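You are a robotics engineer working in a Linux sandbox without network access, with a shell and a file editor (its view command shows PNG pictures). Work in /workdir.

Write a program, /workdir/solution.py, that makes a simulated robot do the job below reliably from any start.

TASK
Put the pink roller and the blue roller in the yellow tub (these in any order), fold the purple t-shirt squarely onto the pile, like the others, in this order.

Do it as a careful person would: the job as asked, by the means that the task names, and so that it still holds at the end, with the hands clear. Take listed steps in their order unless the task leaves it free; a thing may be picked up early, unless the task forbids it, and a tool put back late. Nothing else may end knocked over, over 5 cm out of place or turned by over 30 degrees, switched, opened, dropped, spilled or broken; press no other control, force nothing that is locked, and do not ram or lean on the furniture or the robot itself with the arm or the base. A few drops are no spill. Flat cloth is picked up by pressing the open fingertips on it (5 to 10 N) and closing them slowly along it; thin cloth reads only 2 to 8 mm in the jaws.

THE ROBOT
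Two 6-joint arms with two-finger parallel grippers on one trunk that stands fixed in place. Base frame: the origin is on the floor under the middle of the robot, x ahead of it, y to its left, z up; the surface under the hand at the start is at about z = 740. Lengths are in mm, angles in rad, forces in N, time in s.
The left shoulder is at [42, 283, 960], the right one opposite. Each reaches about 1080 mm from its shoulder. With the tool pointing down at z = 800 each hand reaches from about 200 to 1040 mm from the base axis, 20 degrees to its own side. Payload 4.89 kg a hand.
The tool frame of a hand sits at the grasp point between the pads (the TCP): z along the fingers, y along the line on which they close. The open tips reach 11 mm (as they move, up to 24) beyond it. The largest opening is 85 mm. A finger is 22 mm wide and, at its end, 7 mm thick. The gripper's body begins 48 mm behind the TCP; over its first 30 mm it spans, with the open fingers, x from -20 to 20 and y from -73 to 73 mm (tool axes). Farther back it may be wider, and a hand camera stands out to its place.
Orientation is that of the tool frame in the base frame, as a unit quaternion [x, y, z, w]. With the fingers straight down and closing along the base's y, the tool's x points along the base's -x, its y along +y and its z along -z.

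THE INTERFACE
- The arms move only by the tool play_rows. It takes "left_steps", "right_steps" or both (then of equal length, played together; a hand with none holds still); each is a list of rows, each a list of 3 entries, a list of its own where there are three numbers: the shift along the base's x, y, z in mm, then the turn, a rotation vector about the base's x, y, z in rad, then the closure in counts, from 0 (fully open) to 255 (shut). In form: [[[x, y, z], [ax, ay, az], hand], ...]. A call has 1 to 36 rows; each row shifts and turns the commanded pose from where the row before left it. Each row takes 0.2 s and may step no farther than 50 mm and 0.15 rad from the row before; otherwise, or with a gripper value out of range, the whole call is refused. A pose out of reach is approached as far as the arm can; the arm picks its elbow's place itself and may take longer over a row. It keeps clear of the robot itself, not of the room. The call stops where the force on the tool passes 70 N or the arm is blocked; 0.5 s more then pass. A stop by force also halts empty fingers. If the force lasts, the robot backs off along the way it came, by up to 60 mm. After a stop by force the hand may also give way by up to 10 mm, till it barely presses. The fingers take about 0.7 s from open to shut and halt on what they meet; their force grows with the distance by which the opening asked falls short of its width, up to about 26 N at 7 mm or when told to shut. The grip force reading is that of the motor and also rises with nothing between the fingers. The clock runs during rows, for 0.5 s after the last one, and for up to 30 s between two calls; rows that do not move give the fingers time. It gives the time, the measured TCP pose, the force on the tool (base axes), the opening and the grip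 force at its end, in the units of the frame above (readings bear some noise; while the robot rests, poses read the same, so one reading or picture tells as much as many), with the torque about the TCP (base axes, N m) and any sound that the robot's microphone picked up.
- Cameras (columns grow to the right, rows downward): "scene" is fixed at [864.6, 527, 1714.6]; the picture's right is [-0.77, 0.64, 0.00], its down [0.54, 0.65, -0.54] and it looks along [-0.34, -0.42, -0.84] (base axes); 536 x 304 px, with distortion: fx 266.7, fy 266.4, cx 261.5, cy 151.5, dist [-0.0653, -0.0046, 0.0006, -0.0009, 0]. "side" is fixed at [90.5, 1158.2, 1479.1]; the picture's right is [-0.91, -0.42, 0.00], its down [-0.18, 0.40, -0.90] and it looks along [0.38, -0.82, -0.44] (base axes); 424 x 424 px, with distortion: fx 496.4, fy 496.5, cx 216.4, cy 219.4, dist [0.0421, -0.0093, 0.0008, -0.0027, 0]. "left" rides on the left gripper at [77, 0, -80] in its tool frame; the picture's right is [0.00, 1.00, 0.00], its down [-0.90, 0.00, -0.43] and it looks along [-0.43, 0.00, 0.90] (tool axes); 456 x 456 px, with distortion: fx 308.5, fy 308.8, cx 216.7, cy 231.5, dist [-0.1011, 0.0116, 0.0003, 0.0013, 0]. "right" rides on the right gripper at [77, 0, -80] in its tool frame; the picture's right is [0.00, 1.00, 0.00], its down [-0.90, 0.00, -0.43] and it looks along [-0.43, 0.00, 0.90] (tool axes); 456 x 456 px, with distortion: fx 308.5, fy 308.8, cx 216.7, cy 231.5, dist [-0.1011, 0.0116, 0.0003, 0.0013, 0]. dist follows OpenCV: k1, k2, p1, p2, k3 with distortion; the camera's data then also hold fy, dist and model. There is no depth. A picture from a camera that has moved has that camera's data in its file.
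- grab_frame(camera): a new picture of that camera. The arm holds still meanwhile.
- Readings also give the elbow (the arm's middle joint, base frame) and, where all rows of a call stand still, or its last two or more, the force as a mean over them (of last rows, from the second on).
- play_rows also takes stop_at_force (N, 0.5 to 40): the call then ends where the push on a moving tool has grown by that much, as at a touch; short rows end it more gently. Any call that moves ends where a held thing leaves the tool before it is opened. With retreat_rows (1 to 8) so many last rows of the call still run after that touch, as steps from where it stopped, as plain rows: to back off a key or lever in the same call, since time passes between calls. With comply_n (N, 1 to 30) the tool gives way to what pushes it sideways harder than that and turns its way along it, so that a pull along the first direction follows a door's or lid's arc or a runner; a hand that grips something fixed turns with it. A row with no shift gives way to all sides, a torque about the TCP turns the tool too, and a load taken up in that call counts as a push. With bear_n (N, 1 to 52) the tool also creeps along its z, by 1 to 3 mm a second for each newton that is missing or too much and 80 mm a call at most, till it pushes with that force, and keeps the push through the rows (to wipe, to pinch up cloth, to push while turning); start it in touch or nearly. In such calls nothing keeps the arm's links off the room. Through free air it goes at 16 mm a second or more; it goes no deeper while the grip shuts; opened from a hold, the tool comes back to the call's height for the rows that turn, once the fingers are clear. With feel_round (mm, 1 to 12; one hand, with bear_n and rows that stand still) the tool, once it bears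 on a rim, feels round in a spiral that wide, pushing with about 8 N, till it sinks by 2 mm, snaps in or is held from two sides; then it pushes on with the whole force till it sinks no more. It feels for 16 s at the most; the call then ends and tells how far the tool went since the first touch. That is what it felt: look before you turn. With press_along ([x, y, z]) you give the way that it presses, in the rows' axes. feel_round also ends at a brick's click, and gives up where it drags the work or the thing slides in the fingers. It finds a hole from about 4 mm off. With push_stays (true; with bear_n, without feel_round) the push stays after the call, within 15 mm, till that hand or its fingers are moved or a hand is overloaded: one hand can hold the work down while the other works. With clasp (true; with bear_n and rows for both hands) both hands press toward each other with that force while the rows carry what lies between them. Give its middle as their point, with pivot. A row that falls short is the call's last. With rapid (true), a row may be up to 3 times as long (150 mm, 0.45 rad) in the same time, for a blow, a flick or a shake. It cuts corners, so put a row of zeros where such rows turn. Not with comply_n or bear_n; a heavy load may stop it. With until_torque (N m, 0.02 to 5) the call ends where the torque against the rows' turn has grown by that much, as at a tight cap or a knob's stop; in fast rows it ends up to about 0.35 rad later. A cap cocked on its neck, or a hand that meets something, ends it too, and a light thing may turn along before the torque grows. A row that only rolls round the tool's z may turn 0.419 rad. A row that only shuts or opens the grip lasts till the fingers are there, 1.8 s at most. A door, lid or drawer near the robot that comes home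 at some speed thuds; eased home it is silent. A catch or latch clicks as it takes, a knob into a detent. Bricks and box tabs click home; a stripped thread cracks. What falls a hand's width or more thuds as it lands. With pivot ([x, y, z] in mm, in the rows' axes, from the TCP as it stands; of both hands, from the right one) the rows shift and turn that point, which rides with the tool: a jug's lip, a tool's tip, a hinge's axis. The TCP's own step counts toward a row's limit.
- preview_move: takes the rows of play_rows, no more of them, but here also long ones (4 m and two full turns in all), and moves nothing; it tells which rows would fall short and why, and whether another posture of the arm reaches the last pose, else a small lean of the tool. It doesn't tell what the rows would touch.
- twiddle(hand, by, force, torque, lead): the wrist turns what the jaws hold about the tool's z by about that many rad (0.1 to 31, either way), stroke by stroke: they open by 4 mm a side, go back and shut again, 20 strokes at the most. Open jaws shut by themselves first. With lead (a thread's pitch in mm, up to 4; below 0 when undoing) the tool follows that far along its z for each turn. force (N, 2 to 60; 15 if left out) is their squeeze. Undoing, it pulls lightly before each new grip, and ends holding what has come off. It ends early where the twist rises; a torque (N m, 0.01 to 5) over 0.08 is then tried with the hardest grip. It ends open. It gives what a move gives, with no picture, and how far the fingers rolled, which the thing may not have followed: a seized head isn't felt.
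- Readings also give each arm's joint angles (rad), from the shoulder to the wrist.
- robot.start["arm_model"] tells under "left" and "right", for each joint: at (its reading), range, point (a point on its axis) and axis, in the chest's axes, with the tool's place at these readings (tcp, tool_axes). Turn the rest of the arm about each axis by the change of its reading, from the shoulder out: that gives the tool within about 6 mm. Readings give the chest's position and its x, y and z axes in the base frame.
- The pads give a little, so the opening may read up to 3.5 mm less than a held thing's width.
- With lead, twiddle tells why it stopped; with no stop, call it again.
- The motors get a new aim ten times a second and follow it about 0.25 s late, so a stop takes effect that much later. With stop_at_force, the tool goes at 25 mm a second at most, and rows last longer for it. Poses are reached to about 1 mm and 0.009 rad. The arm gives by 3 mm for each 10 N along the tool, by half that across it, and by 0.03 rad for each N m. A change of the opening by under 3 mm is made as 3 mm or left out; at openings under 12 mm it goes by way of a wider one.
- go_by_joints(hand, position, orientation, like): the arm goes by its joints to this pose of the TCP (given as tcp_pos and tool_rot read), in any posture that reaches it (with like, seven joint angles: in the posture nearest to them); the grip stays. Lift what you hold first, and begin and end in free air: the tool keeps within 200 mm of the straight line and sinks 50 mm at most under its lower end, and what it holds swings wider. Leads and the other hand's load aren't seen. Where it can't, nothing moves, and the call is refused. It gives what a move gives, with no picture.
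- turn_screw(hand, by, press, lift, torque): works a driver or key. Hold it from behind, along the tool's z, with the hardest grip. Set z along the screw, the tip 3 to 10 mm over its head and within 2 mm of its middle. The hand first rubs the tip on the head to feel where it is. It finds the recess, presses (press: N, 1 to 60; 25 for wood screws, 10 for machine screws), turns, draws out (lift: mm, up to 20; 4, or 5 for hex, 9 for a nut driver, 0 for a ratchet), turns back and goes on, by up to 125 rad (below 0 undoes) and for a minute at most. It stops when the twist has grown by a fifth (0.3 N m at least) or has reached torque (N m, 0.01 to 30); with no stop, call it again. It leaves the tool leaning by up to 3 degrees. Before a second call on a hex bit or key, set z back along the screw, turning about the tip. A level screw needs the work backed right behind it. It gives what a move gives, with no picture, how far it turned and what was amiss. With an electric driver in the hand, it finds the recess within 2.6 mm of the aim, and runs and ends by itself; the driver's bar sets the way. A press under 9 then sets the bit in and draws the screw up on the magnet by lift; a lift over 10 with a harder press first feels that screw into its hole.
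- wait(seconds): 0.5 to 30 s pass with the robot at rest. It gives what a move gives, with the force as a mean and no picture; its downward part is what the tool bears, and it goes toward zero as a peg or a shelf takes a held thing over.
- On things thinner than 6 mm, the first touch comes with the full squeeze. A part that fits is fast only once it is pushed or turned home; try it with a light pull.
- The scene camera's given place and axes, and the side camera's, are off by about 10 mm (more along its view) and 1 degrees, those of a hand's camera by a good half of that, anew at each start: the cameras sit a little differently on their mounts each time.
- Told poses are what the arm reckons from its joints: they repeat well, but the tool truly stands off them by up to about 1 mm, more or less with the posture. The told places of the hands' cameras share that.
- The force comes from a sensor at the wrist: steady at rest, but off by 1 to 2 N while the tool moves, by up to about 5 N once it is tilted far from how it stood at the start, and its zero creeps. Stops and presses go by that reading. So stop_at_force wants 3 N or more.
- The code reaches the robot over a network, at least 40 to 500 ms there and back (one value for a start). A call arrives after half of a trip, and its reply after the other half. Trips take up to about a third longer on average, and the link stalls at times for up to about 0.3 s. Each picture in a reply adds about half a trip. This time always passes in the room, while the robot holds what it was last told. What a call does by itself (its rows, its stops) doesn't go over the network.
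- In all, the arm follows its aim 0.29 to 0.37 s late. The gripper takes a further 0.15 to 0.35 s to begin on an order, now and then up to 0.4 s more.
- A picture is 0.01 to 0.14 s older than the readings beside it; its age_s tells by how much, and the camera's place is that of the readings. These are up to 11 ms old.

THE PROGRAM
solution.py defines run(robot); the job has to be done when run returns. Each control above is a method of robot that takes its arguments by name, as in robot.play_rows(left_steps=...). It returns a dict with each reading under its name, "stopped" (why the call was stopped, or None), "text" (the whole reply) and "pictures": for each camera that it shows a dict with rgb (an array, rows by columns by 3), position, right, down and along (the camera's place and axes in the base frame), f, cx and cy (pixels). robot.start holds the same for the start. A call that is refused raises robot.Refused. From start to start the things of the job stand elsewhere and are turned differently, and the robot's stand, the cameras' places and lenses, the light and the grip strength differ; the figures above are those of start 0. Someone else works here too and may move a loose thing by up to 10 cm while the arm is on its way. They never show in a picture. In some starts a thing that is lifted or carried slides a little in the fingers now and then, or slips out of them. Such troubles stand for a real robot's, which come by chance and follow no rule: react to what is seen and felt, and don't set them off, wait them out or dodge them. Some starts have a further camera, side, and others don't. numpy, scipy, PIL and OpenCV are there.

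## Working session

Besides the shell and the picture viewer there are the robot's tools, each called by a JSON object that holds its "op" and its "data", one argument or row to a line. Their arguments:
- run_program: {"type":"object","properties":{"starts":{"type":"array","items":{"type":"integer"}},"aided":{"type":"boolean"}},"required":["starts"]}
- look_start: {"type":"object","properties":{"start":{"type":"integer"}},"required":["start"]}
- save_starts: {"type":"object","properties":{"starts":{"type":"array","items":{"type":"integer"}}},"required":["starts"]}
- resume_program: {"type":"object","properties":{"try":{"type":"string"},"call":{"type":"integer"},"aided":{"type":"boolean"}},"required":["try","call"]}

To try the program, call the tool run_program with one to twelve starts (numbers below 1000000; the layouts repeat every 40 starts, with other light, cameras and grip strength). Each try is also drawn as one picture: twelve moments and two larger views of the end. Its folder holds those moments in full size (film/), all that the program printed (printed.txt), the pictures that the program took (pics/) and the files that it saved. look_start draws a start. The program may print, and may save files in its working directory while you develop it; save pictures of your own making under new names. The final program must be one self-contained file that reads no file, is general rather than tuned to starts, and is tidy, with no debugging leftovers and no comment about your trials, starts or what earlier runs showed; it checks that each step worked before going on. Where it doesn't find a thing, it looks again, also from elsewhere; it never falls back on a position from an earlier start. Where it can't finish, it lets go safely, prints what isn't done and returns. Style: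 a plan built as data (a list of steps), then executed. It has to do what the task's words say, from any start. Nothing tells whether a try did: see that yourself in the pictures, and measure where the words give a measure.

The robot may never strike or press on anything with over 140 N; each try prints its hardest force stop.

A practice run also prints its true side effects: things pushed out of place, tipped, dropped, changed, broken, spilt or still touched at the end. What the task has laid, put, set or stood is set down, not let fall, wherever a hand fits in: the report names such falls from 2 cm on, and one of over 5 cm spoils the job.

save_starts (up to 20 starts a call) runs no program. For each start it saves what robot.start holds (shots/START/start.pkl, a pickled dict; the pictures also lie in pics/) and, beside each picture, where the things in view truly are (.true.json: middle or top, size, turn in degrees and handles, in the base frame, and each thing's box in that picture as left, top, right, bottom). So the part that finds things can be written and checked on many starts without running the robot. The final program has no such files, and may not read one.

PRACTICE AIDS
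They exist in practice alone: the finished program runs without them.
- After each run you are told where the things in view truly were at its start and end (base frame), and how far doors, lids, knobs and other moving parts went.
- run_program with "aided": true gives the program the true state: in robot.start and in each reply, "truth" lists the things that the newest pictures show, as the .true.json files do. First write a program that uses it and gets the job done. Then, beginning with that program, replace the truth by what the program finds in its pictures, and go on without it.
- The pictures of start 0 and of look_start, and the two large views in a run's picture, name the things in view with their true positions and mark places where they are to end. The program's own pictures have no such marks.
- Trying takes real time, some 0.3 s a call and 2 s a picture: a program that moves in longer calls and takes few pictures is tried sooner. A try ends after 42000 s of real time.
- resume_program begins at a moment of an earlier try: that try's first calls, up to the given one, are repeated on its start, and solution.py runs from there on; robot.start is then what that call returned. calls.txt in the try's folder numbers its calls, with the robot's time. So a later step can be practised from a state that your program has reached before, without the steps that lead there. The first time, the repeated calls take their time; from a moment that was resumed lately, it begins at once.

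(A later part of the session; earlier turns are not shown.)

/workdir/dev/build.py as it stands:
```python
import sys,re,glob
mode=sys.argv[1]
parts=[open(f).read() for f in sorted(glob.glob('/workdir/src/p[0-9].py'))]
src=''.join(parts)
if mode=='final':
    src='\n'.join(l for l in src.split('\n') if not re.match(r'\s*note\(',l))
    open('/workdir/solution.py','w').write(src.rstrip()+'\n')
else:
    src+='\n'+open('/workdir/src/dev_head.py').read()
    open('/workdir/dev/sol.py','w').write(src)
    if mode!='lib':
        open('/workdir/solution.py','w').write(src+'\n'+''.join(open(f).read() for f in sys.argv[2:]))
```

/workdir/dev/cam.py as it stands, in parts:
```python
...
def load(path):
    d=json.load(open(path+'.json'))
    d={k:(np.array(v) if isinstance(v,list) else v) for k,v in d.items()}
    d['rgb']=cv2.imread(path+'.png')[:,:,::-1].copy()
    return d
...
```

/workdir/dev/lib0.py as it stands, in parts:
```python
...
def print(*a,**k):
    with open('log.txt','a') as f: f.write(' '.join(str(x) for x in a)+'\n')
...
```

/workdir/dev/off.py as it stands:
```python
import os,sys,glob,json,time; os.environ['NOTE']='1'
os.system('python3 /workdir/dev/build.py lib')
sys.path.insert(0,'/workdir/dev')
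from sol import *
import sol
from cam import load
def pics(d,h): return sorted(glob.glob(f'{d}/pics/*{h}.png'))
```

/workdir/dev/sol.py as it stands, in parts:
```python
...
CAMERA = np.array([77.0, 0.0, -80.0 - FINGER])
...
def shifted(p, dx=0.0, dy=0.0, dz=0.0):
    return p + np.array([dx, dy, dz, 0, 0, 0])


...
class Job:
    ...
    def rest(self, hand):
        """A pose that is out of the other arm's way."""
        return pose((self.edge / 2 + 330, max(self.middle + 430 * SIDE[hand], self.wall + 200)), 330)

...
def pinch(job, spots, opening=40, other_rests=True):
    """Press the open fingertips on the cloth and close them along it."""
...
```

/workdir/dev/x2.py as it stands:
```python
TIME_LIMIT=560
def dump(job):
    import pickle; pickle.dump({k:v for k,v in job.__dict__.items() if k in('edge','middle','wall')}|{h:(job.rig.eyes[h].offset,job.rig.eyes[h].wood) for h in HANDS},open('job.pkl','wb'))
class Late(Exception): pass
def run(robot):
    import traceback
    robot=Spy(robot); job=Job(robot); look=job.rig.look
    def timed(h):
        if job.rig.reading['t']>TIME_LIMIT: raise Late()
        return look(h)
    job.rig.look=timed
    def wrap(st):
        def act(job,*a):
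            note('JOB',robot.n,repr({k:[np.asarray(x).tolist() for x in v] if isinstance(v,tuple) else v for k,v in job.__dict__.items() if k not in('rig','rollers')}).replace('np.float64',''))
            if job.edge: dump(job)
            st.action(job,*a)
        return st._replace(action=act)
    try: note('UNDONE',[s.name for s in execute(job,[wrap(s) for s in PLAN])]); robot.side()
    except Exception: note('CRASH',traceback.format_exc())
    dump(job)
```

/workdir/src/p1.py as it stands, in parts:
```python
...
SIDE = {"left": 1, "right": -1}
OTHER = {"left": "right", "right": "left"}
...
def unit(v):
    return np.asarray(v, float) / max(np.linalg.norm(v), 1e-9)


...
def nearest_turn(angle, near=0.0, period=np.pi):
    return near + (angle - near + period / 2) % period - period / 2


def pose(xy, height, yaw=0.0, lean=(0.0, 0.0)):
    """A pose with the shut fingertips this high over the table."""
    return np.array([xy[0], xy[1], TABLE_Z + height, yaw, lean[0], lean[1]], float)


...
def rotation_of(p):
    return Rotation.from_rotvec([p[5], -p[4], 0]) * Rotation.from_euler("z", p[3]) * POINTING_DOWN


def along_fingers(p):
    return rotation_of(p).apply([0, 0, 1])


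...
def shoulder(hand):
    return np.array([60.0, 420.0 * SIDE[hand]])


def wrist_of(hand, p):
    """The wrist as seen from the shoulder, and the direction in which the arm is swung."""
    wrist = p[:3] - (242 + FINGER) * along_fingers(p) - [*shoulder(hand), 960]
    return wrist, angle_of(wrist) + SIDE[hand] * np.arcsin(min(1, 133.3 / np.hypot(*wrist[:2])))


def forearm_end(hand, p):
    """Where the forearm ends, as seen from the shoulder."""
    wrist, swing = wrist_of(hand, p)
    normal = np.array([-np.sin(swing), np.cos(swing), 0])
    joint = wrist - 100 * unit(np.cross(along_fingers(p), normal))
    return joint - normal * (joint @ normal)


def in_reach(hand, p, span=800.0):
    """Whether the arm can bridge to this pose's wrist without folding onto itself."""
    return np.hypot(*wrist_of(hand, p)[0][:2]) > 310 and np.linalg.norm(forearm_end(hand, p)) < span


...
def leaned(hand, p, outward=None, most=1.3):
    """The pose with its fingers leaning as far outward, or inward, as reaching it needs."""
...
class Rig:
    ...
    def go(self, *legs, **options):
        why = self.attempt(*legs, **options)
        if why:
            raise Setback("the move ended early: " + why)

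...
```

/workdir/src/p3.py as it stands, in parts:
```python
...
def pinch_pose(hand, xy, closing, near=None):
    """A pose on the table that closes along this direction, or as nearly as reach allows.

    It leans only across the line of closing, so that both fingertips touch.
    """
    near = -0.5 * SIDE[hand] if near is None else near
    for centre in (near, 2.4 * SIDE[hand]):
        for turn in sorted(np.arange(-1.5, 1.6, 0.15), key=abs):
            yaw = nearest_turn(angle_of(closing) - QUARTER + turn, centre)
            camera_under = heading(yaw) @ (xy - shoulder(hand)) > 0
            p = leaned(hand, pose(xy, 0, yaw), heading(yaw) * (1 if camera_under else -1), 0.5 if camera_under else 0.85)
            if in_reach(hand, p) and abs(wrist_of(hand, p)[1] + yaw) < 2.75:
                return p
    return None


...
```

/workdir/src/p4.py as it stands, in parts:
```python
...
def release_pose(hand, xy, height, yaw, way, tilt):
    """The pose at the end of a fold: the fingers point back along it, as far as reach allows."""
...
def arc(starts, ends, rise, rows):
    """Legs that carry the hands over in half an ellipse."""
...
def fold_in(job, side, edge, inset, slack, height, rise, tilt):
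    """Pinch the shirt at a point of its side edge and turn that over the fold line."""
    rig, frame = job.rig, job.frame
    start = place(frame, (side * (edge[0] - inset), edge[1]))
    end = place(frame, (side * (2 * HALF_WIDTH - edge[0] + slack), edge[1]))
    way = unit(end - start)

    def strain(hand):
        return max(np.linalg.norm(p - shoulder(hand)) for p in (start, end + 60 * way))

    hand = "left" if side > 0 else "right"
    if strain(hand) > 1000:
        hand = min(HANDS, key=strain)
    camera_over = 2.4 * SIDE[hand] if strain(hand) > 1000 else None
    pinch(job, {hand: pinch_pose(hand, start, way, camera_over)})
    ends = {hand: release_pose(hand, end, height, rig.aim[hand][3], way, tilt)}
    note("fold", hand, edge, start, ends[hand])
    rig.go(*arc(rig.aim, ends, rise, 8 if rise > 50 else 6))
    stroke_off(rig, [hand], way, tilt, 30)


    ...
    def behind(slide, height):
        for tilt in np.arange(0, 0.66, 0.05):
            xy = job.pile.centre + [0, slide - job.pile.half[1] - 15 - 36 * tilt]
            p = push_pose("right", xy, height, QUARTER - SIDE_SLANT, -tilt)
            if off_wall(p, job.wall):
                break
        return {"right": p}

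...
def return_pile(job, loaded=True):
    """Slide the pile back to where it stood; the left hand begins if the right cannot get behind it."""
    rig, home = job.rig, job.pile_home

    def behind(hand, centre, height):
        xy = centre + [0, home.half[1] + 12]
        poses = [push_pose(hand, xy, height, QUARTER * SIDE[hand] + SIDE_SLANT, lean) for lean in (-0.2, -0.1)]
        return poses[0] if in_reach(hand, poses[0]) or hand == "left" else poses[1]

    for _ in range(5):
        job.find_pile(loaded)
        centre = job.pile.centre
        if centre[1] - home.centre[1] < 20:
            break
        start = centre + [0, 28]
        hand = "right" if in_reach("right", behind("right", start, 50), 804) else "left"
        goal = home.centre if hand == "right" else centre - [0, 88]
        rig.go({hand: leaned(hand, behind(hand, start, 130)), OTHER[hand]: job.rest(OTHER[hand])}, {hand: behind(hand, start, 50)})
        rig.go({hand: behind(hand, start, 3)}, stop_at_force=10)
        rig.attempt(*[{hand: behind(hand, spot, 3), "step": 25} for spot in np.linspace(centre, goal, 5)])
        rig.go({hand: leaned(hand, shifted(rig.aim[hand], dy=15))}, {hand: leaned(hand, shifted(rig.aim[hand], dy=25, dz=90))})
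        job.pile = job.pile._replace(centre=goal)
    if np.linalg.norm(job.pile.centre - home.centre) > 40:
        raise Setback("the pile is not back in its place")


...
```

```bash
cd /workdir && python3 - <<'E'
import pickle
s=pickle.load(open('shots/27/start.pkl','rb'))
for h in ('left','right'):
    m=s['arm_model'][h]
    print(h,{k:v for k,v in m.items() if k!='joints'})
    for j in m.get('joints',[]): print('  ',j)
E
grep -h "^fold\|^hem\|^strip" runs/019_start{26,27,31,4}/log.txt; grep -A14 "^side -1 110" runs/019_start27/log.txt | cut -c1-170;  grep -A14 "^side 1 110 170" runs/019_start26/log.txt | cut -c1-170; grep -A20 "^strip" runs/019_start26/log.txt | grep -v TRUTH| cut -c1-170
```

```text
left {'at': [0.23789, 0.12654, 0.0, 1.79751, 1.92457, 1.5708, 0.23876], 'range': [[-2.96706, 2.96706], [-1.65806, 1.95477], [0.0, 0.0], [0.03491, 2.86234], [-1.15192, 4.76475], [-2.96706, 2.96706], [-3.05433, 3.05433]], 'point': [[60.0, 420.0, 0.0], [27.5, 285.9, 0.0], [27.5, 285.9, 0.0], [110.5, 400.5, 421.6], [467.9, 313.9, 285.9], [438.0, 190.4, 285.9], [535.2, 166.8, 186.0]], 'axis': [[0.0, 0.0, -1.0], [0.2357, 0.9718, 0.0], [0.0, 0.0, 0.0], [0.2357, 0.9718, 0.0], [-0.2357, -0.9718, 0.0], [0.9718, -0.2357, 0.0004], [-0.0004, 0.0001, 1.0]], 'slides': [False, False, False, False, False, False, False], 'tcp': [535.3, 166.8, 43.9], 'tool_axes': [[-1.0, -0.0007, -0.0004], [-0.0007, 1.0, -0.0001], [0.0004, -0.0001, -1.0]]}
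right {'at': [-0.1583, 0.25517, 0.0, 1.53606, 1.79245, 1.57289, -0.15935], 'range': [[-2.96706, 2.96706], [-1.65806, 1.95477], [0.0, 0.0], [0.03491, 2.86234], [-1.15192, 4.76475], [-2.96706, 2.96706], [-3.05433, 3.05433]], 'point': [[60.0, -420.0, 0.0], [81.8, -283.7, 0.0], [81.8, -283.7, 0.0], [167.1, -430.0, 411.2], [544.8, -490.3, 325.5], [564.8, -364.9, 325.5], [663.6, -380.8, 225.6]], 'axis': [[0.0, 0.0, 1.0], [0.1576, 0.9875, 0.0], [0.0, 0.0, 0.0], [0.1576, 0.9875, 0.0], [-0.1576, -0.9875, 0.0], [-0.9875, 0.1576, -0.0012], [0.0008, -0.0022, -1.0]], 'slides': [False, False, False, False, False, False, False], 'tcp': [663.8, -381.1, 83.6], 'tool_axes': [[-1.0, -0.0011, -0.0008], [-0.0011, 1.0, -0.0022], [0.0008, -0.0022, -1.0]]}
fold right (276 113) [660 -252] [660 26 758 -8.88e-16 0 -0.6]
fold right (170 451) [998 -159] [998 -66 751 -2.84 0.585 -0.229]
fold left (276 113) [660 252] [660 -26 758 -8.88e-16 0 0.6]
fold left (170 451) [998 159] [998 66 751 2.84 0.585 0.229]
strip ([785 0] 0 [237 108])
fold right (276 114) [663 -370] [663 -92 758 -8.88e-16 0 -0.6]
fold right (170 451) [1000 -277] [1000 -184 751 -8.88e-16 0.388 -0.353]
fold left (276 115) [664 134] [664 -144 758 -8.88e-16 0.11 0.498]
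strip ([788 -118] 0 [237 108])
fold right (276 116) [624 -308] [624 -30 758 -8.88e-16 0 -0.6]
fold right (170 451) [960 -215] [960 -122 751 -8.88e-16 0.332 -0.34]
fold left (276 114) [623 196] [623 -82 758 -8.88e-16 0 0.6]
strip ([746 -56] 0 [237 108])
fold left (276 114) [332 221] [332 -57 758 -8.88e-16 0 0.6]
fold left (170 451) [669 128] [669 35 751 -8.88e-16 0 0.45]
strip ([456 -31] 0 [236 108])
side -1 110 170 [170 438]
#95 t=145.9 rows=10 real=124 l:[604 310 1095] F[0.6 0.9 0.7] o=85.2 r:[996 -274 787] F[0.1 -0.2 0.1] o=40.3  
#96 t=147.6 rows=1 real=125 r:[996 -275 767] F[1 0 0] o=40.3 {stop_at_force:12} 
#97 t=149.4 rows=1 real=126 r:[996 -275 764] F[0.2 0.1 4] o=40.3  
#98 t=151.4 rows=2 real=128 r:[996 -274 766] F[-0.4 0.3 6.1] o=0.0  
fold right (170 451) [1000 -277] [1000 -184 751 -8.88e-16 0.388 -0.353]
#99 t=154.3 rows=6 real=130 r:[992 -174 771] F[0.5 0 0.3] o=0.0  
#100 t=156.1 rows=4 real=131 r:[990 -134 841] F[0.9 0.2 -0.2] o=24.8  
#101 t=158.9 rows=10 real=133 l:[711 20 1114] F[0.1 -0.1 -0.4] o=85.2 r:[741 -255 1107] F[0.6 -0.3 -0.2] o=85.2  
#102 picture left
   TRUTH purple ((981 187 746) (824 210 746) (873 225 759) (993 281 745)) neck (844 314 745) open 0.22
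#103 picture right
   TRUTH purple ((981 187 746) (824 210 746) (873 225 759) (993 281 745)) neck (844 314 745) open 0.22
#104 t=161.2 rows=4 real=135 l:[818 21 1145] F[-0.1 -0.4 0.5] o=85.2 r:[875 -256 1132] F[0.4 0.1 -0.2] o=85.2  
#105 picture left
side 1 110 170 [170 437]
#124 t=175.5 rows=24 real=148 l:[992 161 787] F[0.8 0.3 -0.3] o=40.3 r:[604 -430 1092] F[-0.4 -0.5 0.4] o=85.1  
#125 t=177.2 rows=1 real=149 l:[992 161 766] F[0.2 0.4 -0.3] o=40.3 {stop_at_force:12} 
#126 t=178.1 rows=1 real=150 l:[992 161 764] F[-0.3 0 2.3] o=40.3  
#127 t=180.0 rows=2 real=151 l:[992 161 766] F[-0.8 0.6 6.3] o=0.0  
fold left (170 451) [998 159] [998 66 751 2.84 0.585 0.229]
#128 t=182.0 rows=6 real=153 l:[986 62 768] F[0 0.9 -0.7] o=0.0  
#129 t=183.8 rows=4 real=154 l:[984 23 838] F[0.5 0.5 -1.1] o=24.8  
#130 t=189.3 rows=24 real=157 l:[739 140 1106] F[0.4 -0.4 -0.1] o=85.1 r:[739 -140 1106] F[-0.2 -0.4 0.6] o=85.1  
#131 picture left
   TRUTH purple ((1003 318 746) (846 298 746) (888 325 759) (989 411 745)) neck (836 403 745) open 0.22
#132 picture right
   TRUTH purple ((1003 318 746) (846 298 746) (888 325 759) (989 411 745)) neck (836 403 745) open 0.22
#133 t=191.2 rows=3 real=160 l:[854 140 1134] F[0.2 -0.1 -0.8] o=85.1 r:[854 -140 1134] F[-0.2 -0.5 0.4] o=85.1  
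#134 picture left
strip ([785 0] 0 [237 108])
#142 t=199.0 rows=14 real=167 l:[588 82 783] F[0.5 0 0.1] o=50.3 r:[588 -83 783] F[-0.4 -0.7 1.1] o=50.3  
#143 t=200.7 rows=1 real=168 l:[587 82 762] F[0.3 -0.3 -0.3] o=50.3 r:[588 -82 761] F[-0.5 0.2 0.9] o=50.3 {stop_at_force:12} 
#144 t=201.7 rows=1 real=169 l:[588 82 761] F[-0.7 0.1 5.8] o=50.3 r:[588 -82 761] F[-1.4 -0.3 7.2] o=50.3  
#145 t=203.8 rows=2 real=172 l:[587 82 764] F[-0.4 -1 8.7] o=0.0 r:[588 -82 764] F[-2.2 -0.9 9.9] o=0.0  
#146 t=207.8 rows=16 real=175 l:[637 82 874] F[0.2 -0.1 -0.2] o=0.0 r:[637 -82 873] F[-0.8 0.1 0.4] o=0.0  
#147 t=209.6 rows=5 real=177 l:[756 82 782] F[0.7 -0.6 0.4] o=0.0 r:[755 -82 781] F[-0.1 -0.7 1.6] o=0.0  
#148 t=211.2 rows=4 real=178 l:[810 82 851] F[0.3 -0.5 0.1] o=24.8 r:[811 -83 851] F[0 -0.3 0] o=24.8  
#149 t=214.6 rows=13 real=181 l:[739 140 1106] F[0.3 -0.5 0.1] o=85.1 r:[739 -138 1109] F[-0.1 0.4 1] o=84.7  
#150 picture left
#151 picture right
#152 t=216.3 rows=3 real=183 l:[854 140 1135] F[-0.1 0.4 -0.3] o=85.1 r:[853 -139 1137] F[0.1 -1 0.5] o=84.7  
#153 picture left
#154 picture right
LOOKED 4 546 0
package ([668 0] 0 [116 108]) 1.02
STEP fetch_pile ()
```

```bash
cd /workdir && python3 - <<'E'
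p=open('src/p1.py').read()
old=p[p.index('def forearm_end('):p.index('def in_reach(')]
new='''def wrist_axes(hand, p):
    """The direction of the elbow's axis, and that of the short link before the hand."""
    swing = wrist_of(hand, p)[1]
    normal = np.array([-np.sin(swing), np.cos(swing), 0])
    return normal, unit(np.cross(along_fingers(p), normal))


def forearm_end(hand, p):
    """Where the forearm ends, as seen from the shoulder."""
    normal, link = wrist_axes(hand, p)
    joint = wrist_of(hand, p)[0] - 100 * link
    return joint - normal * (joint @ normal)


def roll_of(hand, p):
    """How far the last joint is turned from the middle of its range."""
    x, y, _ = rotation_of(p).inv().apply(wrist_axes(hand, p)[1])
    return abs(nearest_turn(np.arctan2(y, -x), wrist_of(hand, p)[1] - p[3], 2 * np.pi))


'''
open('src/p1.py','w').write(p.replace(old,new))
p=open('src/p3.py').read()
p=p.replace("for centre in (near, 2.4 * SIDE[hand]):","for centre in (near, -2.4 * SIDE[hand]):").replace("abs(wrist_of(hand, p)[1] + yaw) < 2.75","roll_of(hand, p) < 2.85")
open('src/p3.py','w').write(p)
p=open('src/p4.py').read()
p=p.replace("camera_over = 2.4 * SIDE[hand] if","camera_over = -2.4 * SIDE[hand] if")
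p=p.replace('''rig.go({hand: leaned(hand, behind(hand, start, 130)), OTHER[hand]: job.rest(OTHER[hand])}, {hand: behind(hand, start, 50)})''','''rig.go({hand: leaned(hand, behind(hand, start, 130)), OTHER[hand]: job.rest(OTHER[hand]), "jaws": {hand: 85}},
               {hand: behind(hand, start, 50)})''')
open('src/p4.py','w').write(p)
E
cat > /tmp/w.py <<'E'
exec(open('/workdir/dev/off.py').read())
print(roll_of('right',pose((998,-159),0,-2.84,(.585,.18))),roll_of('right',pose((1000,41),0,-2.84,(.7,.2))),roll_of('right',pose((663.8,-381),280,0)))
for hand,xy in [('right',(998,-159)),('left',(998,159)),('right',(1000,41)),('left',(1000,41)),('right',(1030,-159)),('left',(1020,100)),('right',(1020,41))]:
    p=pinch_pose(hand,np.array(xy,float),np.array([0,1.]),-2.4*SIDE[hand]); print(hand,xy,None if p is None else (p.round(2).tolist(),round(roll_of(hand,p),2)))
E
python3 /tmp/w.py
```

```text
2.978029379007987 3.1632912521788032 0.15763030865031524
right (998, -159) ([998.0, -159.0, 740.0, 2.99, 0.3, -0.04], np.float64(2.85))
left (998, 159) ([998.0, 159.0, 740.0, -2.99, 0.3, 0.04], np.float64(2.85))
right (1000, 41) None
left (1000, 41) ([1000.0, 41.0, 740.0, -2.99, 0.57, 0.09], np.float64(2.74))
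right (1030, -159) ([1030.0, -159.0, 740.0, 2.84, 0.48, -0.15], np.float64(2.7))
left (1020, 100) ([1020.0, 100.0, 740.0, -2.99, 0.52, 0.08], np.float64(2.8))
right (1020, 41) None
```

```bash
cd /workdir && python3 - <<'E'
p=open('src/p4.py').read()
old=p[p.index('    def strain(hand):'):p.index('    pinch(job, {hand: pinch_pose(hand, start, way, camera_over)})')]
new='''    hand = "left" if side > 0 else "right"
    far = np.linalg.norm(end - shoulder(hand)) > 985
    camera_over = -2.4 * SIDE[hand] if far else None
'''
p=p.replace("    way = unit(end - start)\n\n"+old,"    way = unit(end - start)\n"+new)
open('src/p4.py','w').write(p)
E
grep -A16 "^def fold_in(" src/p4.py; cat > /tmp/w.py <<'E'
exec(open('/workdir/dev/off.py').read())
np.set_printoptions(precision=2)
for x in (940,970,1000,1020,1035):
 for mid in (0,-60,-118):
  for side in (1,-1):
    hand='left' if side>0 else 'right'
    start=np.array([x,mid+side*159.]); end=np.array([x,mid+side*66.]); way=unit(end-start)
    far=np.linalg.norm(end-shoulder(hand))>985
    p=pinch_pose(hand,start,way,-2.4*SIDE[hand] if far else None)
    if p is None: print(x,mid,side,'NONE'); continue
    e=release_pose(hand,end,11,p[3],way,.45); ps=[l[hand] for l in arc({hand:p},{hand:e},28,6)]+[leaned(hand,shifted(e,*(30*way),10)),leaned(hand,shifted(e,*(40*way),70))]
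    print(x,mid,side,far,p[3:],e[4:],ps[-1][4:],[round(np.linalg.norm(forearm_end(hand,q))) for q in ps[-3:]],round(max(roll_of(hand,q) for q in ps),2),'cam',round(min(q[2]+rotation_of(q).apply(CAMERA)[2]-740 for q in ps)))
E
python3 /tmp/w.py
```

```text
def fold_in(job, side, edge, inset, slack, height, rise, tilt):
    """Pinch the shirt at a point of its side edge and turn that over the fold line."""
    rig, frame = job.rig, job.frame
    start = place(frame, (side * (edge[0] - inset), edge[1]))
    end = place(frame, (side * (2 * HALF_WIDTH - edge[0] + slack), edge[1]))
    way = unit(end - start)
    hand = "left" if side > 0 else "right"
    far = np.linalg.norm(end - shoulder(hand)) > 985
    camera_over = -2.4 * SIDE[hand] if far else None
    pinch(job, {hand: pinch_pose(hand, start, way, camera_over)})
    ends = {hand: release_pose(hand, end, height, rig.aim[hand][3], way, tilt)}
    note("fold", hand, edge, start, ends[hand])
    rig.go(*arc(rig.aim, ends, rise, 8 if rise > 50 else 6))
    stroke_off(rig, [hand], way, tilt, 30)


def check_lie(job, cloth):
940 0 1 False [-0.    0.05 -0.  ] [0.35 0.31] [0.44 0.27] [795, 798, 794] 0.33 cam 78
940 0 -1 False [-0.    0.05 -0.  ] [ 0.35 -0.31] [ 0.44 -0.27] [795, 798, 794] 0.33 cam 78
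940 -60 1 False [-0.    0.12 -0.  ] [0.45 0.24] [0.54 0.19] [796, 796, 798] 0.36 cam 68
940 -60 -1 False [-0.  0.  0.] [ 0.24 -0.37] [ 0.33 -0.34] [798, 799, 795] 0.29 cam 87
940 -118 1 True [-2.99  0.25  0.04] [0.57 0.14] [0.68 0.08] [796, 800, 796] 2.7 cam 137
940 -118 -1 False [-0.  0.  0.] [ 0.17 -0.4 ] [ 0.24 -0.38] [794, 800, 795] 0.25 cam 92
970 0 1 False [-0.    0.18 -0.  ] [0.44 0.28] [0.53 0.24] [800, 798, 799] 0.29 cam 68
970 0 -1 False [-0.    0.18 -0.  ] [ 0.44 -0.28] [ 0.53 -0.24] [800, 798, 799] 0.29 cam 68
970 -60 1 True [-2.99  0.27  0.04] [0.57 0.19] [0.68 0.14] [798, 800, 796] 2.77 cam 138
970 -60 -1 False [-0.   0.1 -0. ] [ 0.36 -0.33] [ 0.43 -0.31] [796, 798, 799] 0.26 cam 76
970 -118 1 True [-2.99  0.37  0.06] [0.71 0.08] [0.84 0.01] [798, 799, 797] 2.71 cam 140
970 -118 -1 False [-0.    0.05 -0.  ] [ 0.27 -0.38] [ 0.34 -0.36] [797, 797, 798] 0.22 cam 84
1000 0 1 True [-2.99  0.3   0.04] [0.58 0.23] [0.68 0.19] [798, 799, 798] 2.84 cam 139
1000 0 -1 True [ 2.99  0.3  -0.04] [ 0.58 -0.23] [ 0.68 -0.19] [798, 799, 798] 2.84 cam 139
1000 -60 1 True [-2.99  0.4   0.06] [0.73 0.13] [0.84 0.07] [798, 798, 798] 2.78 cam 140
1000 -60 -1 False [-0.    0.23 -0.  ] [ 0.48 -0.3 ] [ 0.55 -0.28] [798, 795, 800] 0.22 cam 64
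1000 -118 1 True [-2.99  0.57  0.09] [ 0.74 -0.15] [ 0.87 -0.22] [799, 799, 799] 2.74 cam 136
1000 -118 -1 False [-0.    0.18 -0.  ] [ 0.39 -0.35] [ 0.46 -0.33] [798, 798, 798] 0.18 cam 72
1020 0 1 True [-2.84  0.43  0.13] [0.7  0.19] [0.8  0.15] [798, 798, 799] 2.7 cam 140
1020 0 -1 True [ 2.84  0.43 -0.13] [ 0.7  -0.19] [ 0.8  -0.15] [798, 798, 799] 2.7 cam 140
1020 -60 1 True [-2.99  0.52  0.08] [ 0.71 -0.08] [ 0.8  -0.12] [797, 799, 800] 2.8 cam 138
1020 -60 -1 True [ 2.84  0.33 -0.1 ] [ 0.57 -0.27] [ 0.67 -0.24] [798, 797, 796] 2.75 cam 140
1020 -118 1 True [-2.99  0.72  0.11] [ 0.79 -0.39] [ 1.23 -0.62] [799, 829, 818] 2.76 cam 103
1020 -118 -1 True [ 2.84  0.26 -0.08] [ 0.49 -0.33] [ 0.56 -0.31] [797, 798, 797] 2.81 cam 138
1035 0 1 True [-2.84  0.53  0.16] [0.8  0.16] [0.91 0.11] [800, 800, 799] 2.71 cam 138
1035 0 -1 True [ 2.84  0.53 -0.16] [ 0.8  -0.16] [ 0.91 -0.11] [800, 800, 799] 2.71 cam 138
1035 -60 1 True [-2.99  0.62  0.09] [ 0.83 -0.13] [ 0.96 -0.19] [799, 820, 800] 2.81 cam 113
1035 -60 -1 True [ 2.84  0.41 -0.13] [ 0.67 -0.25] [ 0.74 -0.22] [797, 798, 799] 2.76 cam 140
1035 -118 1 NONE
1035 -118 -1 True [ 2.84  0.33 -0.1 ] [ 0.56 -0.31] [ 0.63 -0.29] [797, 799, 797] 2.81 cam 139
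```

```bash
cd /workdir && sed -i 's/^TIME_LIMIT=560/TIME_LIMIT=500/' dev/x2.py && python3 dev/build.py dev dev/x2.py && python3 dev/mock.py runs/015_start27 2>&1 | grep -v "picture\|^#\|^JOB" | head -40
```

```text
STEP look the table over
calibrated [0.00519 -0.0429 0.0474 -0.034 -0.00446 -0.0155] 1871
calibrated [-0.011 -0.00619 0.0108 -0.0129 0.0101 0.0305] 720
pile ([925 -631] 0.0327 [102 106])
edge 542 wall -707 tub ([667 -590] -1.41 [80 56]) rollers {3:[709 -265] 4:[755 -353]} shirt ([897 277] -1.51 [118 90])
STEP put the pink roller in the tub
tub ([683 -598] -1.42 [76 53])
roller ([710 -269] 1.45 [27 16])
tub again ([679 -617] -1.43 [76 53]) 7.32
tub ([685 -598] -1.42 [76 53])
put the pink roller in the tub: the roller is not in the tub
SETBACK put the pink roller in the tub the roller is not in the tub
STEP put the pink roller in the tub
tub ([685 -598] -1.42 [76 53])
roller ([710 -269] 1.45 [27 16])
tub again ([679 -617] -1.43 [76 53]) 7.31
tub ([685 -598] -1.41 [76 53])
put the pink roller in the tub: the roller is not in the tub
SETBACK put the pink roller in the tub the roller is not in the tub
STEP put the pink roller in the tub
tub ([685 -598] -1.42 [76 53])
roller ([710 -269] 1.45 [27 16])
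tub again ([679 -617] -1.43 [76 53]) 7.33
tub ([685 -598] -1.42 [76 53])
put the pink roller in the tub: the roller is not in the tub
SETBACK put the pink roller in the tub the roller is not in the tub
STEP put the pink roller in the tub
tub ([685 -598] -1.41 [76 53])
roller ([710 -269] 1.45 [27 16])
tub again ([679 -617] -1.43 [76 53]) 7.35
tub ([685 -598] -1.41 [76 53])
put the pink roller in the tub: the roller is not in the tub
SETBACK put the pink roller in the tub the roller is not in the tub
UNDONE (put the pink roller in the tub put the blue roller in the tub take the t-shirt out spread the t-shirt out fold its right side in fold its left side in fold it in half slide the pile within reach of both hands lay the t-shirt on the pile slide the pile back check the rollers and take the hands clear)
CRASH Traceback (most recent call last):
  File "/workdir/solution.py", line 1384, in run
    try: note('UNDONE',[s.name for s in execute(job,[wrap(s) for s in PLAN])]); robot.side()
                                                                                ~~~~~~~~~~^^
  File "/workdir/solution.py", line 1364, in side
    try: s.grab_frame(camera='side')
```

{"op": "run_program", "data": {
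  "starts": [116,84,101,91,114,83,92,95,117,87,106,107],
  "aided": true
}}

```text
start 116: the program ran to its end; ended at 508 s after 287 calls; force stops 0; side effects: none; picture: runs/021_start116/film.png
truly, at the start (base frame, mm): pink roller middle [427.0, -172.0, 756.0], turned 173.0 degrees; roller tub top [349.0, -368.0, 744.0], turned -110.0 degrees; blue roller middle [355.0, -212.0, 756.0], turned 39.0 degrees; purple pyjama t-shirt middle [603.0, 422.0, 770.0], its own corners (two of the hem, then the upper outer ends) [[706.0, 380.0, 746.0], [558.0, 324.0, 746.0], [593.0, 361.0, 759.0], [671.0, 468.0, 745.0]], the middle of its top edge [524.0, 424.0, 745.0], 22% lying open; folded pink t-shirt middle [578.0, -481.0, 771.0], turned -89.0 degrees; folded green t-shirt middle [586.0, -476.0, 750.0], turned -91.0 degrees; white laundry basket middle [607.0, 403.0, 770.0], turned 12.0 degrees; yellow tub middle [349.0, -368.0, 765.0], turned -110.0 degrees
truly, at the end (base frame, mm): pink roller middle [351.0, -339.0, 761.0], turned 70.0 degrees; roller tub top [349.0, -368.0, 744.0], turned -110.0 degrees; blue roller middle [337.0, -388.0, 761.0], turned 70.0 degrees; purple pyjama t-shirt middle [418.0, 26.0, 747.0], its own corners (two of the hem, then the upper outer ends) [[661.0, 205.0, 742.0], [657.0, -115.0, 747.0], [338.0, -176.0, 741.0], [311.0, 193.0, 745.0]], the middle of its top edge [295.0, 4.0, 749.0], 80% lying open; yellow tub middle [349.0, -368.0, 765.0], turned -110.0 degrees
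fold it in half: the shirt is not folded squarely

start 84: the program ran to its end; ended at 512 s after 236 calls; force stops 0; side effects: pyjama top is still touched; picture: runs/021_start84/film.png
truly, at the start (base frame, mm): pink roller middle [361.0, -221.0, 756.0], turned 16.0 degrees; roller tub top [369.0, -514.0, 744.0], turned -88.0 degrees; blue roller middle [341.0, -334.0, 756.0], turned -32.0 degrees; purple pyjama t-shirt middle [594.0, 336.0, 770.0], its own corners (two of the hem, then the upper outer ends) [[683.0, 269.0, 746.0], [526.0, 254.0, 746.0], [569.0, 280.0, 759.0], [672.0, 363.0, 745.0]], the middle of its top edge [519.0, 360.0, 745.0], 22% lying open; white laundry basket middle [593.0, 317.0, 770.0], turned -4.0 degrees; folded pink t-shirt middle [578.0, -581.0, 771.0], turned -89.0 degrees; folded green t-shirt middle [587.0, -576.0, 750.0], turned -91.0 degrees; yellow tub middle [369.0, -514.0, 765.0], turned -88.0 degrees
truly, at the end (base frame, mm): pink roller middle [366.0, -543.0, 761.0], turned -87.0 degrees; roller tub top [369.0, -514.0, 744.0], turned -88.0 degrees; blue roller middle [365.0, -488.0, 761.0], turned 93.0 degrees; purple pyjama t-shirt middle [380.0, 26.0, 773.0], its own corners (two of the hem, then the upper outer ends) [[384.0, 132.0, 742.0], [335.0, 223.0, 901.0], [368.0, 33.0, 741.0], [434.0, -209.0, 747.0]], the middle of its top edge [407.0, -94.0, 747.0], 38% lying open; white laundry basket middle [593.0, 317.0, 770.0], turned -4.0 degrees; white globe bulb middle [518.0, 564.0, 777.0], turned 90.0 degrees; yellow tub middle [369.0, -514.0, 765.0], turned -88.0 degrees; folded pink t-shirt middle [578.0, -581.0, 771.0], turned -89.0 degrees

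start 101: the program ran to its end; ended at 518 s after 265 calls; force stops 0; side effects: none; picture: runs/021_start101/film.png
truly, at the start (base frame, mm): pink roller middle [484.0, -149.0, 756.0], turned -166.0 degrees; roller tub top [376.0, -348.0, 744.0], turned -81.0 degrees; blue roller middle [476.0, -69.0, 756.0], turned 101.0 degrees; purple pyjama t-shirt middle [611.0, 468.0, 770.0], its own corners (two of the hem, then the upper outer ends) [[721.0, 451.0, 746.0], [589.0, 363.0, 746.0], [615.0, 407.0, 759.0], [667.0, 528.0, 745.0]], the middle of its top edge [534.0, 454.0, 745.0], 22% lying open; white laundry basket middle [619.0, 451.0, 770.0], turned 24.0 degrees; yellow tub middle [376.0, -348.0, 765.0], turned -81.0 degrees; folded pink t-shirt middle [628.0, -431.0, 771.0], turned -89.0 degrees; folded green t-shirt middle [636.0, -426.0, 750.0], turned -91.0 degrees
truly, at the end (base frame, mm): pink roller middle [374.0, -375.0, 761.0], turned 98.0 degrees; roller tub top [376.0, -348.0, 744.0], turned -81.0 degrees; blue roller middle [369.0, -337.0, 761.0], turned -81.0 degrees; purple pyjama t-shirt middle [391.0, 9.0, 748.0], its own corners (two of the hem, then the upper outer ends) [[339.0, 258.0, 765.0], [538.0, 186.0, 742.0], [570.0, -96.0, 742.0], [429.0, -54.0, 759.0]], the middle of its top edge [331.0, -202.0, 743.0], 64% lying open; yellow tub middle [376.0, -348.0, 765.0], turned -81.0 degrees; white laundry basket middle [619.0, 451.0, 770.0], turned 24.0 degrees; folded pink t-shirt middle [628.0, -431.0, 771.0], turned -89.0 degrees; folded green t-shirt middle [636.0, -426.0, 750.0], turned -91.0 degrees
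fold it in half: the shirt is not folded squarely
spread the t-shirt out: the shirt is not to be seen on the table

start 91: the program ran to its end; ended at 515 s after 265 calls; force stops 0; side effects: pyjama top is still touched; picture: runs/021_start91/film.png
truly, at the start (base frame, mm): pink roller middle [481.0, -179.0, 756.0], turned -28.0 degrees; roller tub top [347.0, -419.0, 744.0], turned -88.0 degrees; blue roller middle [418.0, -204.0, 756.0], turned -179.0 degrees; purple pyjama t-shirt middle [691.0, 386.0, 770.0], its own corners (two of the hem, then the upper outer ends) [[791.0, 337.0, 746.0], [640.0, 291.0, 746.0], [677.0, 326.0, 759.0], [762.0, 427.0, 745.0]], the middle of its top edge [613.0, 394.0, 745.0], 22% lying open; white laundry basket middle [693.0, 367.0, 770.0], turned 8.0 degrees; yellow tub middle [347.0, -419.0, 765.0], turned -88.0 degrees; folded pink t-shirt middle [628.0, -531.0, 771.0], turned -89.0 degrees; folded green t-shirt middle [636.0, -526.0, 750.0], turned -91.0 degrees; white globe bulb middle [648.0, 614.0, 777.0], turned 90.0 degrees; white globe bulb middle [568.0, 614.0, 777.0], turned 90.0 degrees
truly, at the end (base frame, mm): pink roller middle [345.0, -441.0, 761.0], turned 91.0 degrees; roller tub top [347.0, -419.0, 744.0], turned -88.0 degrees; blue roller middle [343.0, -396.0, 761.0], turned -88.0 degrees; purple pyjama t-shirt middle [473.0, -85.0, 779.0], its own corners (two of the hem, then the upper outer ends) [[412.0, 114.0, 742.0], [466.0, -119.0, 744.0], [529.0, -253.0, 905.0], [441.0, 99.0, 747.0]], the middle of its top edge [553.0, -124.0, 753.0], 28% lying open; yellow tub middle [347.0, -419.0, 765.0], turned -88.0 degrees; folded pink t-shirt middle [628.0, -531.0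, 771.0], turned -89.0 degrees; folded green t-shirt middle [636.0, -526.0, 750.0], turned -91.0 degrees; white laundry basket middle [693.0, 369.0, 770.0], turned 8.0 degrees
fold it in half: the shirt is not folded squarely

start 114: the program ran to its end; ended at 506 s after 211 calls; force stops 0; side effects: none; picture: runs/021_start114/film.png
truly, at the start (base frame, mm): pink roller middle [535.0, -377.0, 756.0], turned 11.0 degrees; roller tub top [407.0, -627.0, 744.0], turned -102.0 degrees; blue roller middle [466.0, -380.0, 756.0], turned -145.0 degrees; purple pyjama t-shirt middle [718.0, 260.0, 770.0], its own corners (two of the hem, then the upper outer ends) [[813.0, 200.0, 746.0], [657.0, 171.0, 746.0], [698.0, 201.0, 759.0], [793.0, 293.0, 745.0]], the middle of its top edge [641.0, 276.0, 745.0], 22% lying open; yellow tub middle [407.0, -627.0, 765.0], turned -102.0 degrees; white laundry basket middle [718.0, 241.0, 770.0], turned 2.0 degrees; folded pink t-shirt middle [678.0, -681.0, 771.0], turned -89.0 degrees
truly, at the end (base frame, mm): pink roller middle [410.0, -589.0, 760.0], turned 79.0 degrees; roller tub top [408.0, -626.0, 744.0], turned -102.0 degrees; blue roller middle [398.0, -662.0, 761.0], turned 79.0 degrees; purple pyjama t-shirt middle [405.0, -151.0, 747.0], its own corners (two of the hem, then the upper outer ends) [[533.0, -3.0, 742.0], [340.0, 140.0, 741.0], [583.0, -123.0, 749.0], [439.0, -369.0, 746.0]], the middle of its top edge [414.0, -339.0, 749.0], 52% lying open

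start 83: the program ran to its end; ended at 473 s after 230 calls; force stops 0; side effects: none; picture: runs/021_start83/film.png
truly, at the start (base frame, mm): pink roller middle [458.0, -119.0, 756.0], turned -16.0 degrees; roller tub top [417.0, -435.0, 744.0], turned -129.0 degrees; blue roller middle [539.0, -253.0, 756.0], turned 13.0 degrees; purple pyjama t-shirt middle [688.0, 423.0, 770.0], its own corners (two of the hem, then the upper outer ends) [[790.0, 379.0, 746.0], [641.0, 326.0, 746.0], [676.0, 362.0, 759.0], [757.0, 467.0, 745.0]], the middle of its top edge [609.0, 428.0, 745.0], 22% lying open; white laundry basket middle [691.0, 404.0, 770.0], turned 10.0 degrees; yellow tub middle [417.0, -435.0, 765.0], turned -129.0 degrees; folded pink t-shirt middle [678.0, -481.0, 771.0], turned -89.0 degrees; white globe bulb middle [618.0, 664.0, 777.0], turned 90.0 degrees; folded green t-shirt middle [686.0, -476.0, 750.0], turned -91.0 degrees; white globe bulb middle [538.0, 664.0, 777.0], turned 90.0 degrees
truly, at the end (base frame, mm): pink roller middle [430.0, -417.0, 761.0], turned -127.0 degrees; roller tub top [417.0, -435.0, 744.0], turned -129.0 degrees; blue roller middle [397.0, -456.0, 761.0], turned 51.0 degrees; purple pyjama t-shirt middle [677.0, -479.0, 793.0], its own corners (two of the hem, then the upper outer ends) [[787.0, -422.0, 801.0], [773.0, -544.0, 797.0], [701.0, -510.0, 786.0], [685.0, -451.0, 786.0]], the middle of its top edge [788.0, -484.0, 789.0], 29% lying open; yellow tub middle [417.0, -435.0, 765.0], turned -129.0 degrees; folded pink t-shirt middle [682.0, -477.0, 771.0], turned -90.0 degrees; white globe bulb middle [538.0, 664.0, 777.0], turned 90.0 degrees; white laundry basket middle [691.0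, 404.0, 770.0], turned 10.0 degrees; folded green t-shirt middle [687.0, -481.0, 750.0], turned -91.0 degrees; white globe bulb middle [618.0, 664.0, 777.0], turned 90.0 degrees; white globe bulb middle [538.0, 730.0, 777.0], turned 90.0 degrees

start 92: the program ran to its end; ended at 510 s after 293 calls; force stops 0; side effects: none; picture: runs/021_start92/film.png
truly, at the start (base frame, mm): pink roller middle [590.0, -207.0, 756.0], turned -7.0 degrees; roller tub top [462.0, -394.0, 744.0], turned -106.0 degrees; blue roller middle [503.0, -179.0, 756.0], turned 170.0 degrees; purple pyjama t-shirt middle [760.0, 370.0, 770.0], its own corners (two of the hem, then the upper outer ends) [[826.0, 280.0, 746.0], [670.0, 310.0, 746.0], [720.0, 323.0, 759.0], [842.0, 373.0, 745.0]], the middle of its top edge [695.0, 414.0, 745.0], 22% lying open; yellow tub middle [462.0, -394.0, 765.0], turned -106.0 degrees; folded pink t-shirt middle [728.0, -531.0, 771.0], turned -89.0 degrees; folded green t-shirt middle [736.0, -526.0, 750.0], turned -91.0 degrees; white laundry basket middle [753.0, 352.0, 770.0], turned -20.0 degrees
truly, at the end (base frame, mm): pink roller middle [466.0, -360.0, 761.0], turned 95.0 degrees; roller tub top [481.0, -392.0, 744.0], turned -87.0 degrees; blue roller middle [468.0, -421.0, 761.0], turned -86.0 degrees; purple pyjama t-shirt middle [563.0, 12.0, 746.0], its own corners (two of the hem, then the upper outer ends) [[814.0, 166.0, 742.0], [782.0, -59.0, 759.0], [446.0, -22.0, 757.0], [473.0, 147.0, 741.0]], the middle of its top edge [363.0, -17.0, 742.0], 69% lying open; yellow tub middle [481.0, -392.0, 765.0], turned -87.0 degrees
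fold it in half: the shirt is not folded squarely

start 95: the program ran to its end; ended at 436 s after 240 calls; force stops 0; side effects: none; picture: runs/021_start95/film.png
truly, at the start (base frame, mm): pink roller middle [610.0, -217.0, 756.0], turned -30.0 degrees; roller tub top [540.0, -451.0, 744.0], turned -103.0 degrees; blue roller middle [550.0, -310.0, 756.0], turned 3.0 degrees; purple pyjama t-shirt middle [751.0, 326.0, 770.0], its own corners (two of the hem, then the upper outer ends) [[854.0, 282.0, 746.0], [705.0, 229.0, 746.0], [740.0, 265.0, 759.0], [820.0, 371.0, 745.0]], the middle of its top edge [673.0, 330.0, 745.0], 22% lying open; yellow tub middle [540.0, -451.0, 765.0], turned -103.0 degrees; folded pink t-shirt middle [778.0, -581.0, 771.0], turned -89.0 degrees; white laundry basket middle [755.0, 307.0, 770.0], turned 10.0 degrees; folded green t-shirt middle [787.0, -576.0, 750.0], turned -91.0 degrees
truly, at the end (base frame, mm): pink roller middle [544.0, -445.0, 761.0], turned -101.0 degrees; roller tub top [540.0, -451.0, 744.0], turned -103.0 degrees; blue roller middle [538.0, -478.0, 761.0], turned 78.0 degrees; purple pyjama t-shirt middle [779.0, -581.0, 794.0], its own corners (two of the hem, then the upper outer ends) [[874.0, -569.0, 800.0], [906.0, -645.0, 790.0], [825.0, -581.0, 787.0], [795.0, -521.0, 792.0]], the middle of its top edge [883.0, -574.0, 806.0], 29% lying open; yellow tub middle [540.0, -451.0, 765.0], turned -103.0 degrees; white globe bulb middle [638.0, 564.0, 777.0], turned 90.0 degrees; white globe bulb middle [718.0, 564.0, 777.0], turned 90.0 degrees; white laundry basket middle [755.0, 307.0, 770.0], turned 10.0 degrees; folded pink t-shirt middle [774.0, -583.0, 771.0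], turned -90.0 degrees; folded green t-shirt middle [780.0, -587.0, 750.0], turned -91.0 degrees

start 117: the program ran to its end; ended at 503 s after 285 calls; force stops 0; side effects: pyjama top is still touched; picture: runs/021_start117/film.png
truly, at the start (base frame, mm): pink roller middle [700.0, -100.0, 756.0], turned 41.0 degrees; roller tub top [589.0, -359.0, 744.0], turned -76.0 degrees; blue roller middle [634.0, -109.0, 756.0], turned 148.0 degrees; purple pyjama t-shirt middle [781.0, 507.0, 770.0], its own corners (two of the hem, then the upper outer ends) [[873.0, 444.0, 746.0], [717.0, 421.0, 746.0], [759.0, 450.0, 759.0], [858.0, 537.0, 745.0]], the middle of its top edge [706.0, 527.0, 745.0], 22% lying open; white laundry basket middle [781.0, 488.0, 770.0], turned -1.0 degrees; yellow tub middle [589.0, -359.0, 765.0], turned -76.0 degrees; folded pink t-shirt middle [828.0, -431.0, 771.0], turned -89.0 degrees
truly, at the end (base frame, mm): pink roller middle [595.0, -387.0, 760.0], turned 102.0 degrees; roller tub top [589.0, -359.0, 744.0], turned -76.0 degrees; blue roller middle [579.0, -329.0, 761.0], turned 104.0 degrees; purple pyjama t-shirt middle [618.0, 116.0, 783.0], its own corners (two of the hem, then the upper outer ends) [[570.0, 268.0, 872.0], [582.0, 237.0, 742.0], [612.0, -31.0, 741.0], [688.0, 60.0, 757.0]], the middle of its top edge [705.0, 10.0, 751.0], 25% lying open; white laundry basket middle [781.0, 488.0, 770.0], turned -1.0 degrees; folded pink t-shirt middle [828.0, -431.0, 771.0], turned -89.0 degrees; folded green t-shirt middle [836.0, -426.0, 750.0], turned -91.0 degrees; yellow tub middle [589.0, -359.0, 765.0], turned -76.0 degrees
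fold it in half: the shirt is not folded squarely
spread the t-shirt out: the shirt is not to be seen on the table

start 87: the program ran to its end; ended at 507 s after 233 calls; force stops 0; side effects: pyjama top is still touched; picture: runs/021_start87/film.png
truly, at the start (base frame, mm): pink roller middle [754.0, -177.0, 756.0], turned 164.0 degrees; roller tub top [667.0, -381.0, 744.0], turned -89.0 degrees; blue roller middle [645.0, -191.0, 756.0], turned 5.0 degrees; purple pyjama t-shirt middle [905.0, 433.0, 770.0], its own corners (two of the hem, then the upper outer ends) [[999.0, 373.0, 746.0], [843.0, 345.0, 746.0], [885.0, 375.0, 759.0], [980.0, 466.0, 745.0]], the middle of its top edge [828.0, 450.0, 745.0], 22% lying open; yellow tub middle [667.0, -381.0, 765.0], turned -89.0 degrees; folded pink t-shirt middle [878.0, -481.0, 771.0], turned -89.0 degrees; folded green t-shirt middle [886.0, -476.0, 750.0], turned -91.0 degrees
truly, at the end (base frame, mm): pink roller middle [662.0, -408.0, 761.0], turned 90.0 degrees; roller tub top [667.0, -381.0, 744.0], turned -89.0 degrees; blue roller middle [662.0, -352.0, 761.0], turned 91.0 degrees; purple pyjama t-shirt middle [697.0, 87.0, 775.0], its own corners (two of the hem, then the upper outer ends) [[782.0, -77.0, 742.0], [749.0, -123.0, 742.0], [618.0, 90.0, 763.0], [641.0, 80.0, 780.0]], the middle of its top edge [649.0, 259.0, 876.0], 28% lying open; white laundry basket middle [906.0, 414.0, 770.0], turned 1.0 degrees; yellow tub middle [667.0, -381.0, 765.0], turned -89.0 degrees; folded pink t-shirt middle [878.0, -481.0, 771.0], turned -89.0 degrees; folded green t-shirt middle [886.0, -476.0, 750.0], turned -91.0 degrees; white globe bulb middle [738.0, 664.0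, 777.0], turned 90.0 degrees

start 106: the program ran to its end; ended at 511 s after 298 calls; force stops 0; side effects: none; picture: runs/021_start106/film.png
truly, at the start (base frame, mm): pink roller middle [721.0, -171.0, 756.0], turned -176.0 degrees; roller tub top [705.0, -420.0, 744.0], turned -88.0 degrees; blue roller middle [688.0, -289.0, 756.0], turned -4.0 degrees; purple pyjama t-shirt middle [912.0, 382.0, 770.0], its own corners (two of the hem, then the upper outer ends) [[1003.0, 317.0, 746.0], [846.0, 297.0, 746.0], [888.0, 325.0, 759.0], [989.0, 411.0, 745.0]], the middle of its top edge [836.0, 403.0, 745.0], 22% lying open; yellow tub middle [705.0, -420.0, 765.0], turned -88.0 degrees; white laundry basket middle [911.0, 363.0, 770.0], turned -2.0 degrees; white globe bulb middle [788.0, 614.0, 777.0], turned 90.0 degrees; white globe bulb middle [868.0, 614.0, 777.0], turned 90.0 degrees
truly, at the end (base frame, mm): pink roller middle [702.0, -448.0, 761.0], turned 90.0 degrees; roller tub top [705.0, -420.0, 744.0], turned -88.0 degrees; blue roller middle [701.0, -390.0, 761.0], turned 91.0 degrees; purple pyjama t-shirt middle [763.0, 35.0, 747.0], its own corners (two of the hem, then the upper outer ends) [[1002.0, 209.0, 742.0], [1003.0, -104.0, 751.0], [672.0, -26.0, 754.0], [670.0, 135.0, 746.0]], the middle of its top edge [559.0, -2.0, 742.0], 72% lying open
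fold its right side in: the side does not stay folded

start 107: the program ran to its end; ended at 504 s after 261 calls; force stops 0; side effects: pyjama top on the floor; picture: runs/021_start107/film.png
truly, at the start (base frame, mm): pink roller middle [702.0, -271.0, 756.0], turned 174.0 degrees; roller tub top [682.0, -600.0, 744.0], turned -81.0 degrees; blue roller middle [748.0, -358.0, 756.0], turned 158.0 degrees; purple pyjama t-shirt middle [911.0, 274.0, 770.0], its own corners (two of the hem, then the upper outer ends) [[981.0, 187.0, 746.0], [824.0, 210.0, 746.0], [873.0, 225.0, 759.0], [993.0, 281.0, 745.0]], the middle of its top edge [844.0, 314.0, 745.0], 22% lying open; yellow tub middle [682.0, -600.0, 765.0], turned -81.0 degrees
truly, at the end (base frame, mm): pink roller middle [690.0, -632.0, 761.0], turned -81.0 degrees; roller tub top [682.0, -600.0, 744.0], turned -81.0 degrees; blue roller middle [681.0, -566.0, 761.0], turned 99.0 degrees; purple pyjama t-shirt middle [255.0, 87.0, 36.0], its own corners (two of the hem, then the upper outer ends) [[305.0, 74.0, 2.0], [253.0, 13.0, 87.0], [167.0, 59.0, 80.0], [370.0, 48.0, 3.0]], the middle of its top edge [190.0, 149.0, 35.0], 22% lying open; white laundry basket middle [905.0, 255.0, 770.0], turned -18.0 degrees; white globe bulb middle [868.0, 514.0, 777.0], turned 90.0 degrees; white globe bulb middle [948.0, 514.0, 777.0], turned 90.0 degrees; white globe bulb middle [788.0, 514.0, 777.0], turned 90.0 degrees; white globe bulb middle [868.0, 580.0, 777.0], turned 90.0 degrees; grey bulb tray middle [868.0, 547.0, 751.0], turned -90.0 degrees; white globe bulb middle [948.0, 580.0, 777.0], turned 90.0 degrees; white globe bulb middle [788.0, 580.0, 777.0], turned 90.0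 degrees
take the t-shirt out: the shirt is not to be seen on the table
take the t-shirt out: the move ended early: out of reach
take the t-shirt out: the move ended early: out of reach
take the t-shirt out: the move ended early: out of reach
take the t-shirt out: the move ended early: out of reach
take the t-shirt out: the move ended early: out of reach
take the t-shirt out: the move ended early: out of reach
take the t-shirt out: the move ended early: out of reach
take the t-shirt out: the move ended early: out of reach
take the t-shirt out: the move ended early: out of reach
take the t-shirt out: the move ended early: out of reach
take the t-shirt out: the move ended early: out of reach
take the t-shirt out: the move ended early: out of reach
take the t-shirt out: the move ended early: out of reach
take the t-shirt out: the move ended early: out of reach
take the t-shirt out: the move ended early: out of reach
take the t-shirt out: the move ended early: out of reach
take the t-shirt out: the move ended early: out of reach
take the t-shirt out: the move ended early: out of reach
take the t-shirt out: the move ended early: out of reach
take the t-shirt out: the move ended early: out of reach
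take the t-shirt out: the move ended early: out of reach
take the t-shirt out: the move ended early: out of reach
take the t-shirt out: the move ended early: out of reach
take the t-shirt out: the move ended early: out of reach
take the t-shirt out: the move ended early: out of reach
take the t-shirt out: the move ended early: out of reach
take the t-shirt out: the move ended early: out of reach
take the t-shirt out: the move ended early: out of reach
take the t-shirt out: the move ended early: out of reach
take the t-shirt out: the move ended early: out of reach
take the t-shirt out: the move ended early: out of reach
take the t-shirt out: the move ended early: out of reach
take the t-shirt out: the move ended early: out of reach
take the t-shirt out: the move ended early: out of reach
take the t-shirt out: the move ended early: out of reach
take the t-shirt out: the move ended early: out of reach
take the t-shirt out: the move ended early: out of reach
take the t-shirt out: the move ended early: out of reach
take the t-shirt out: the move ended early: out of reach
```

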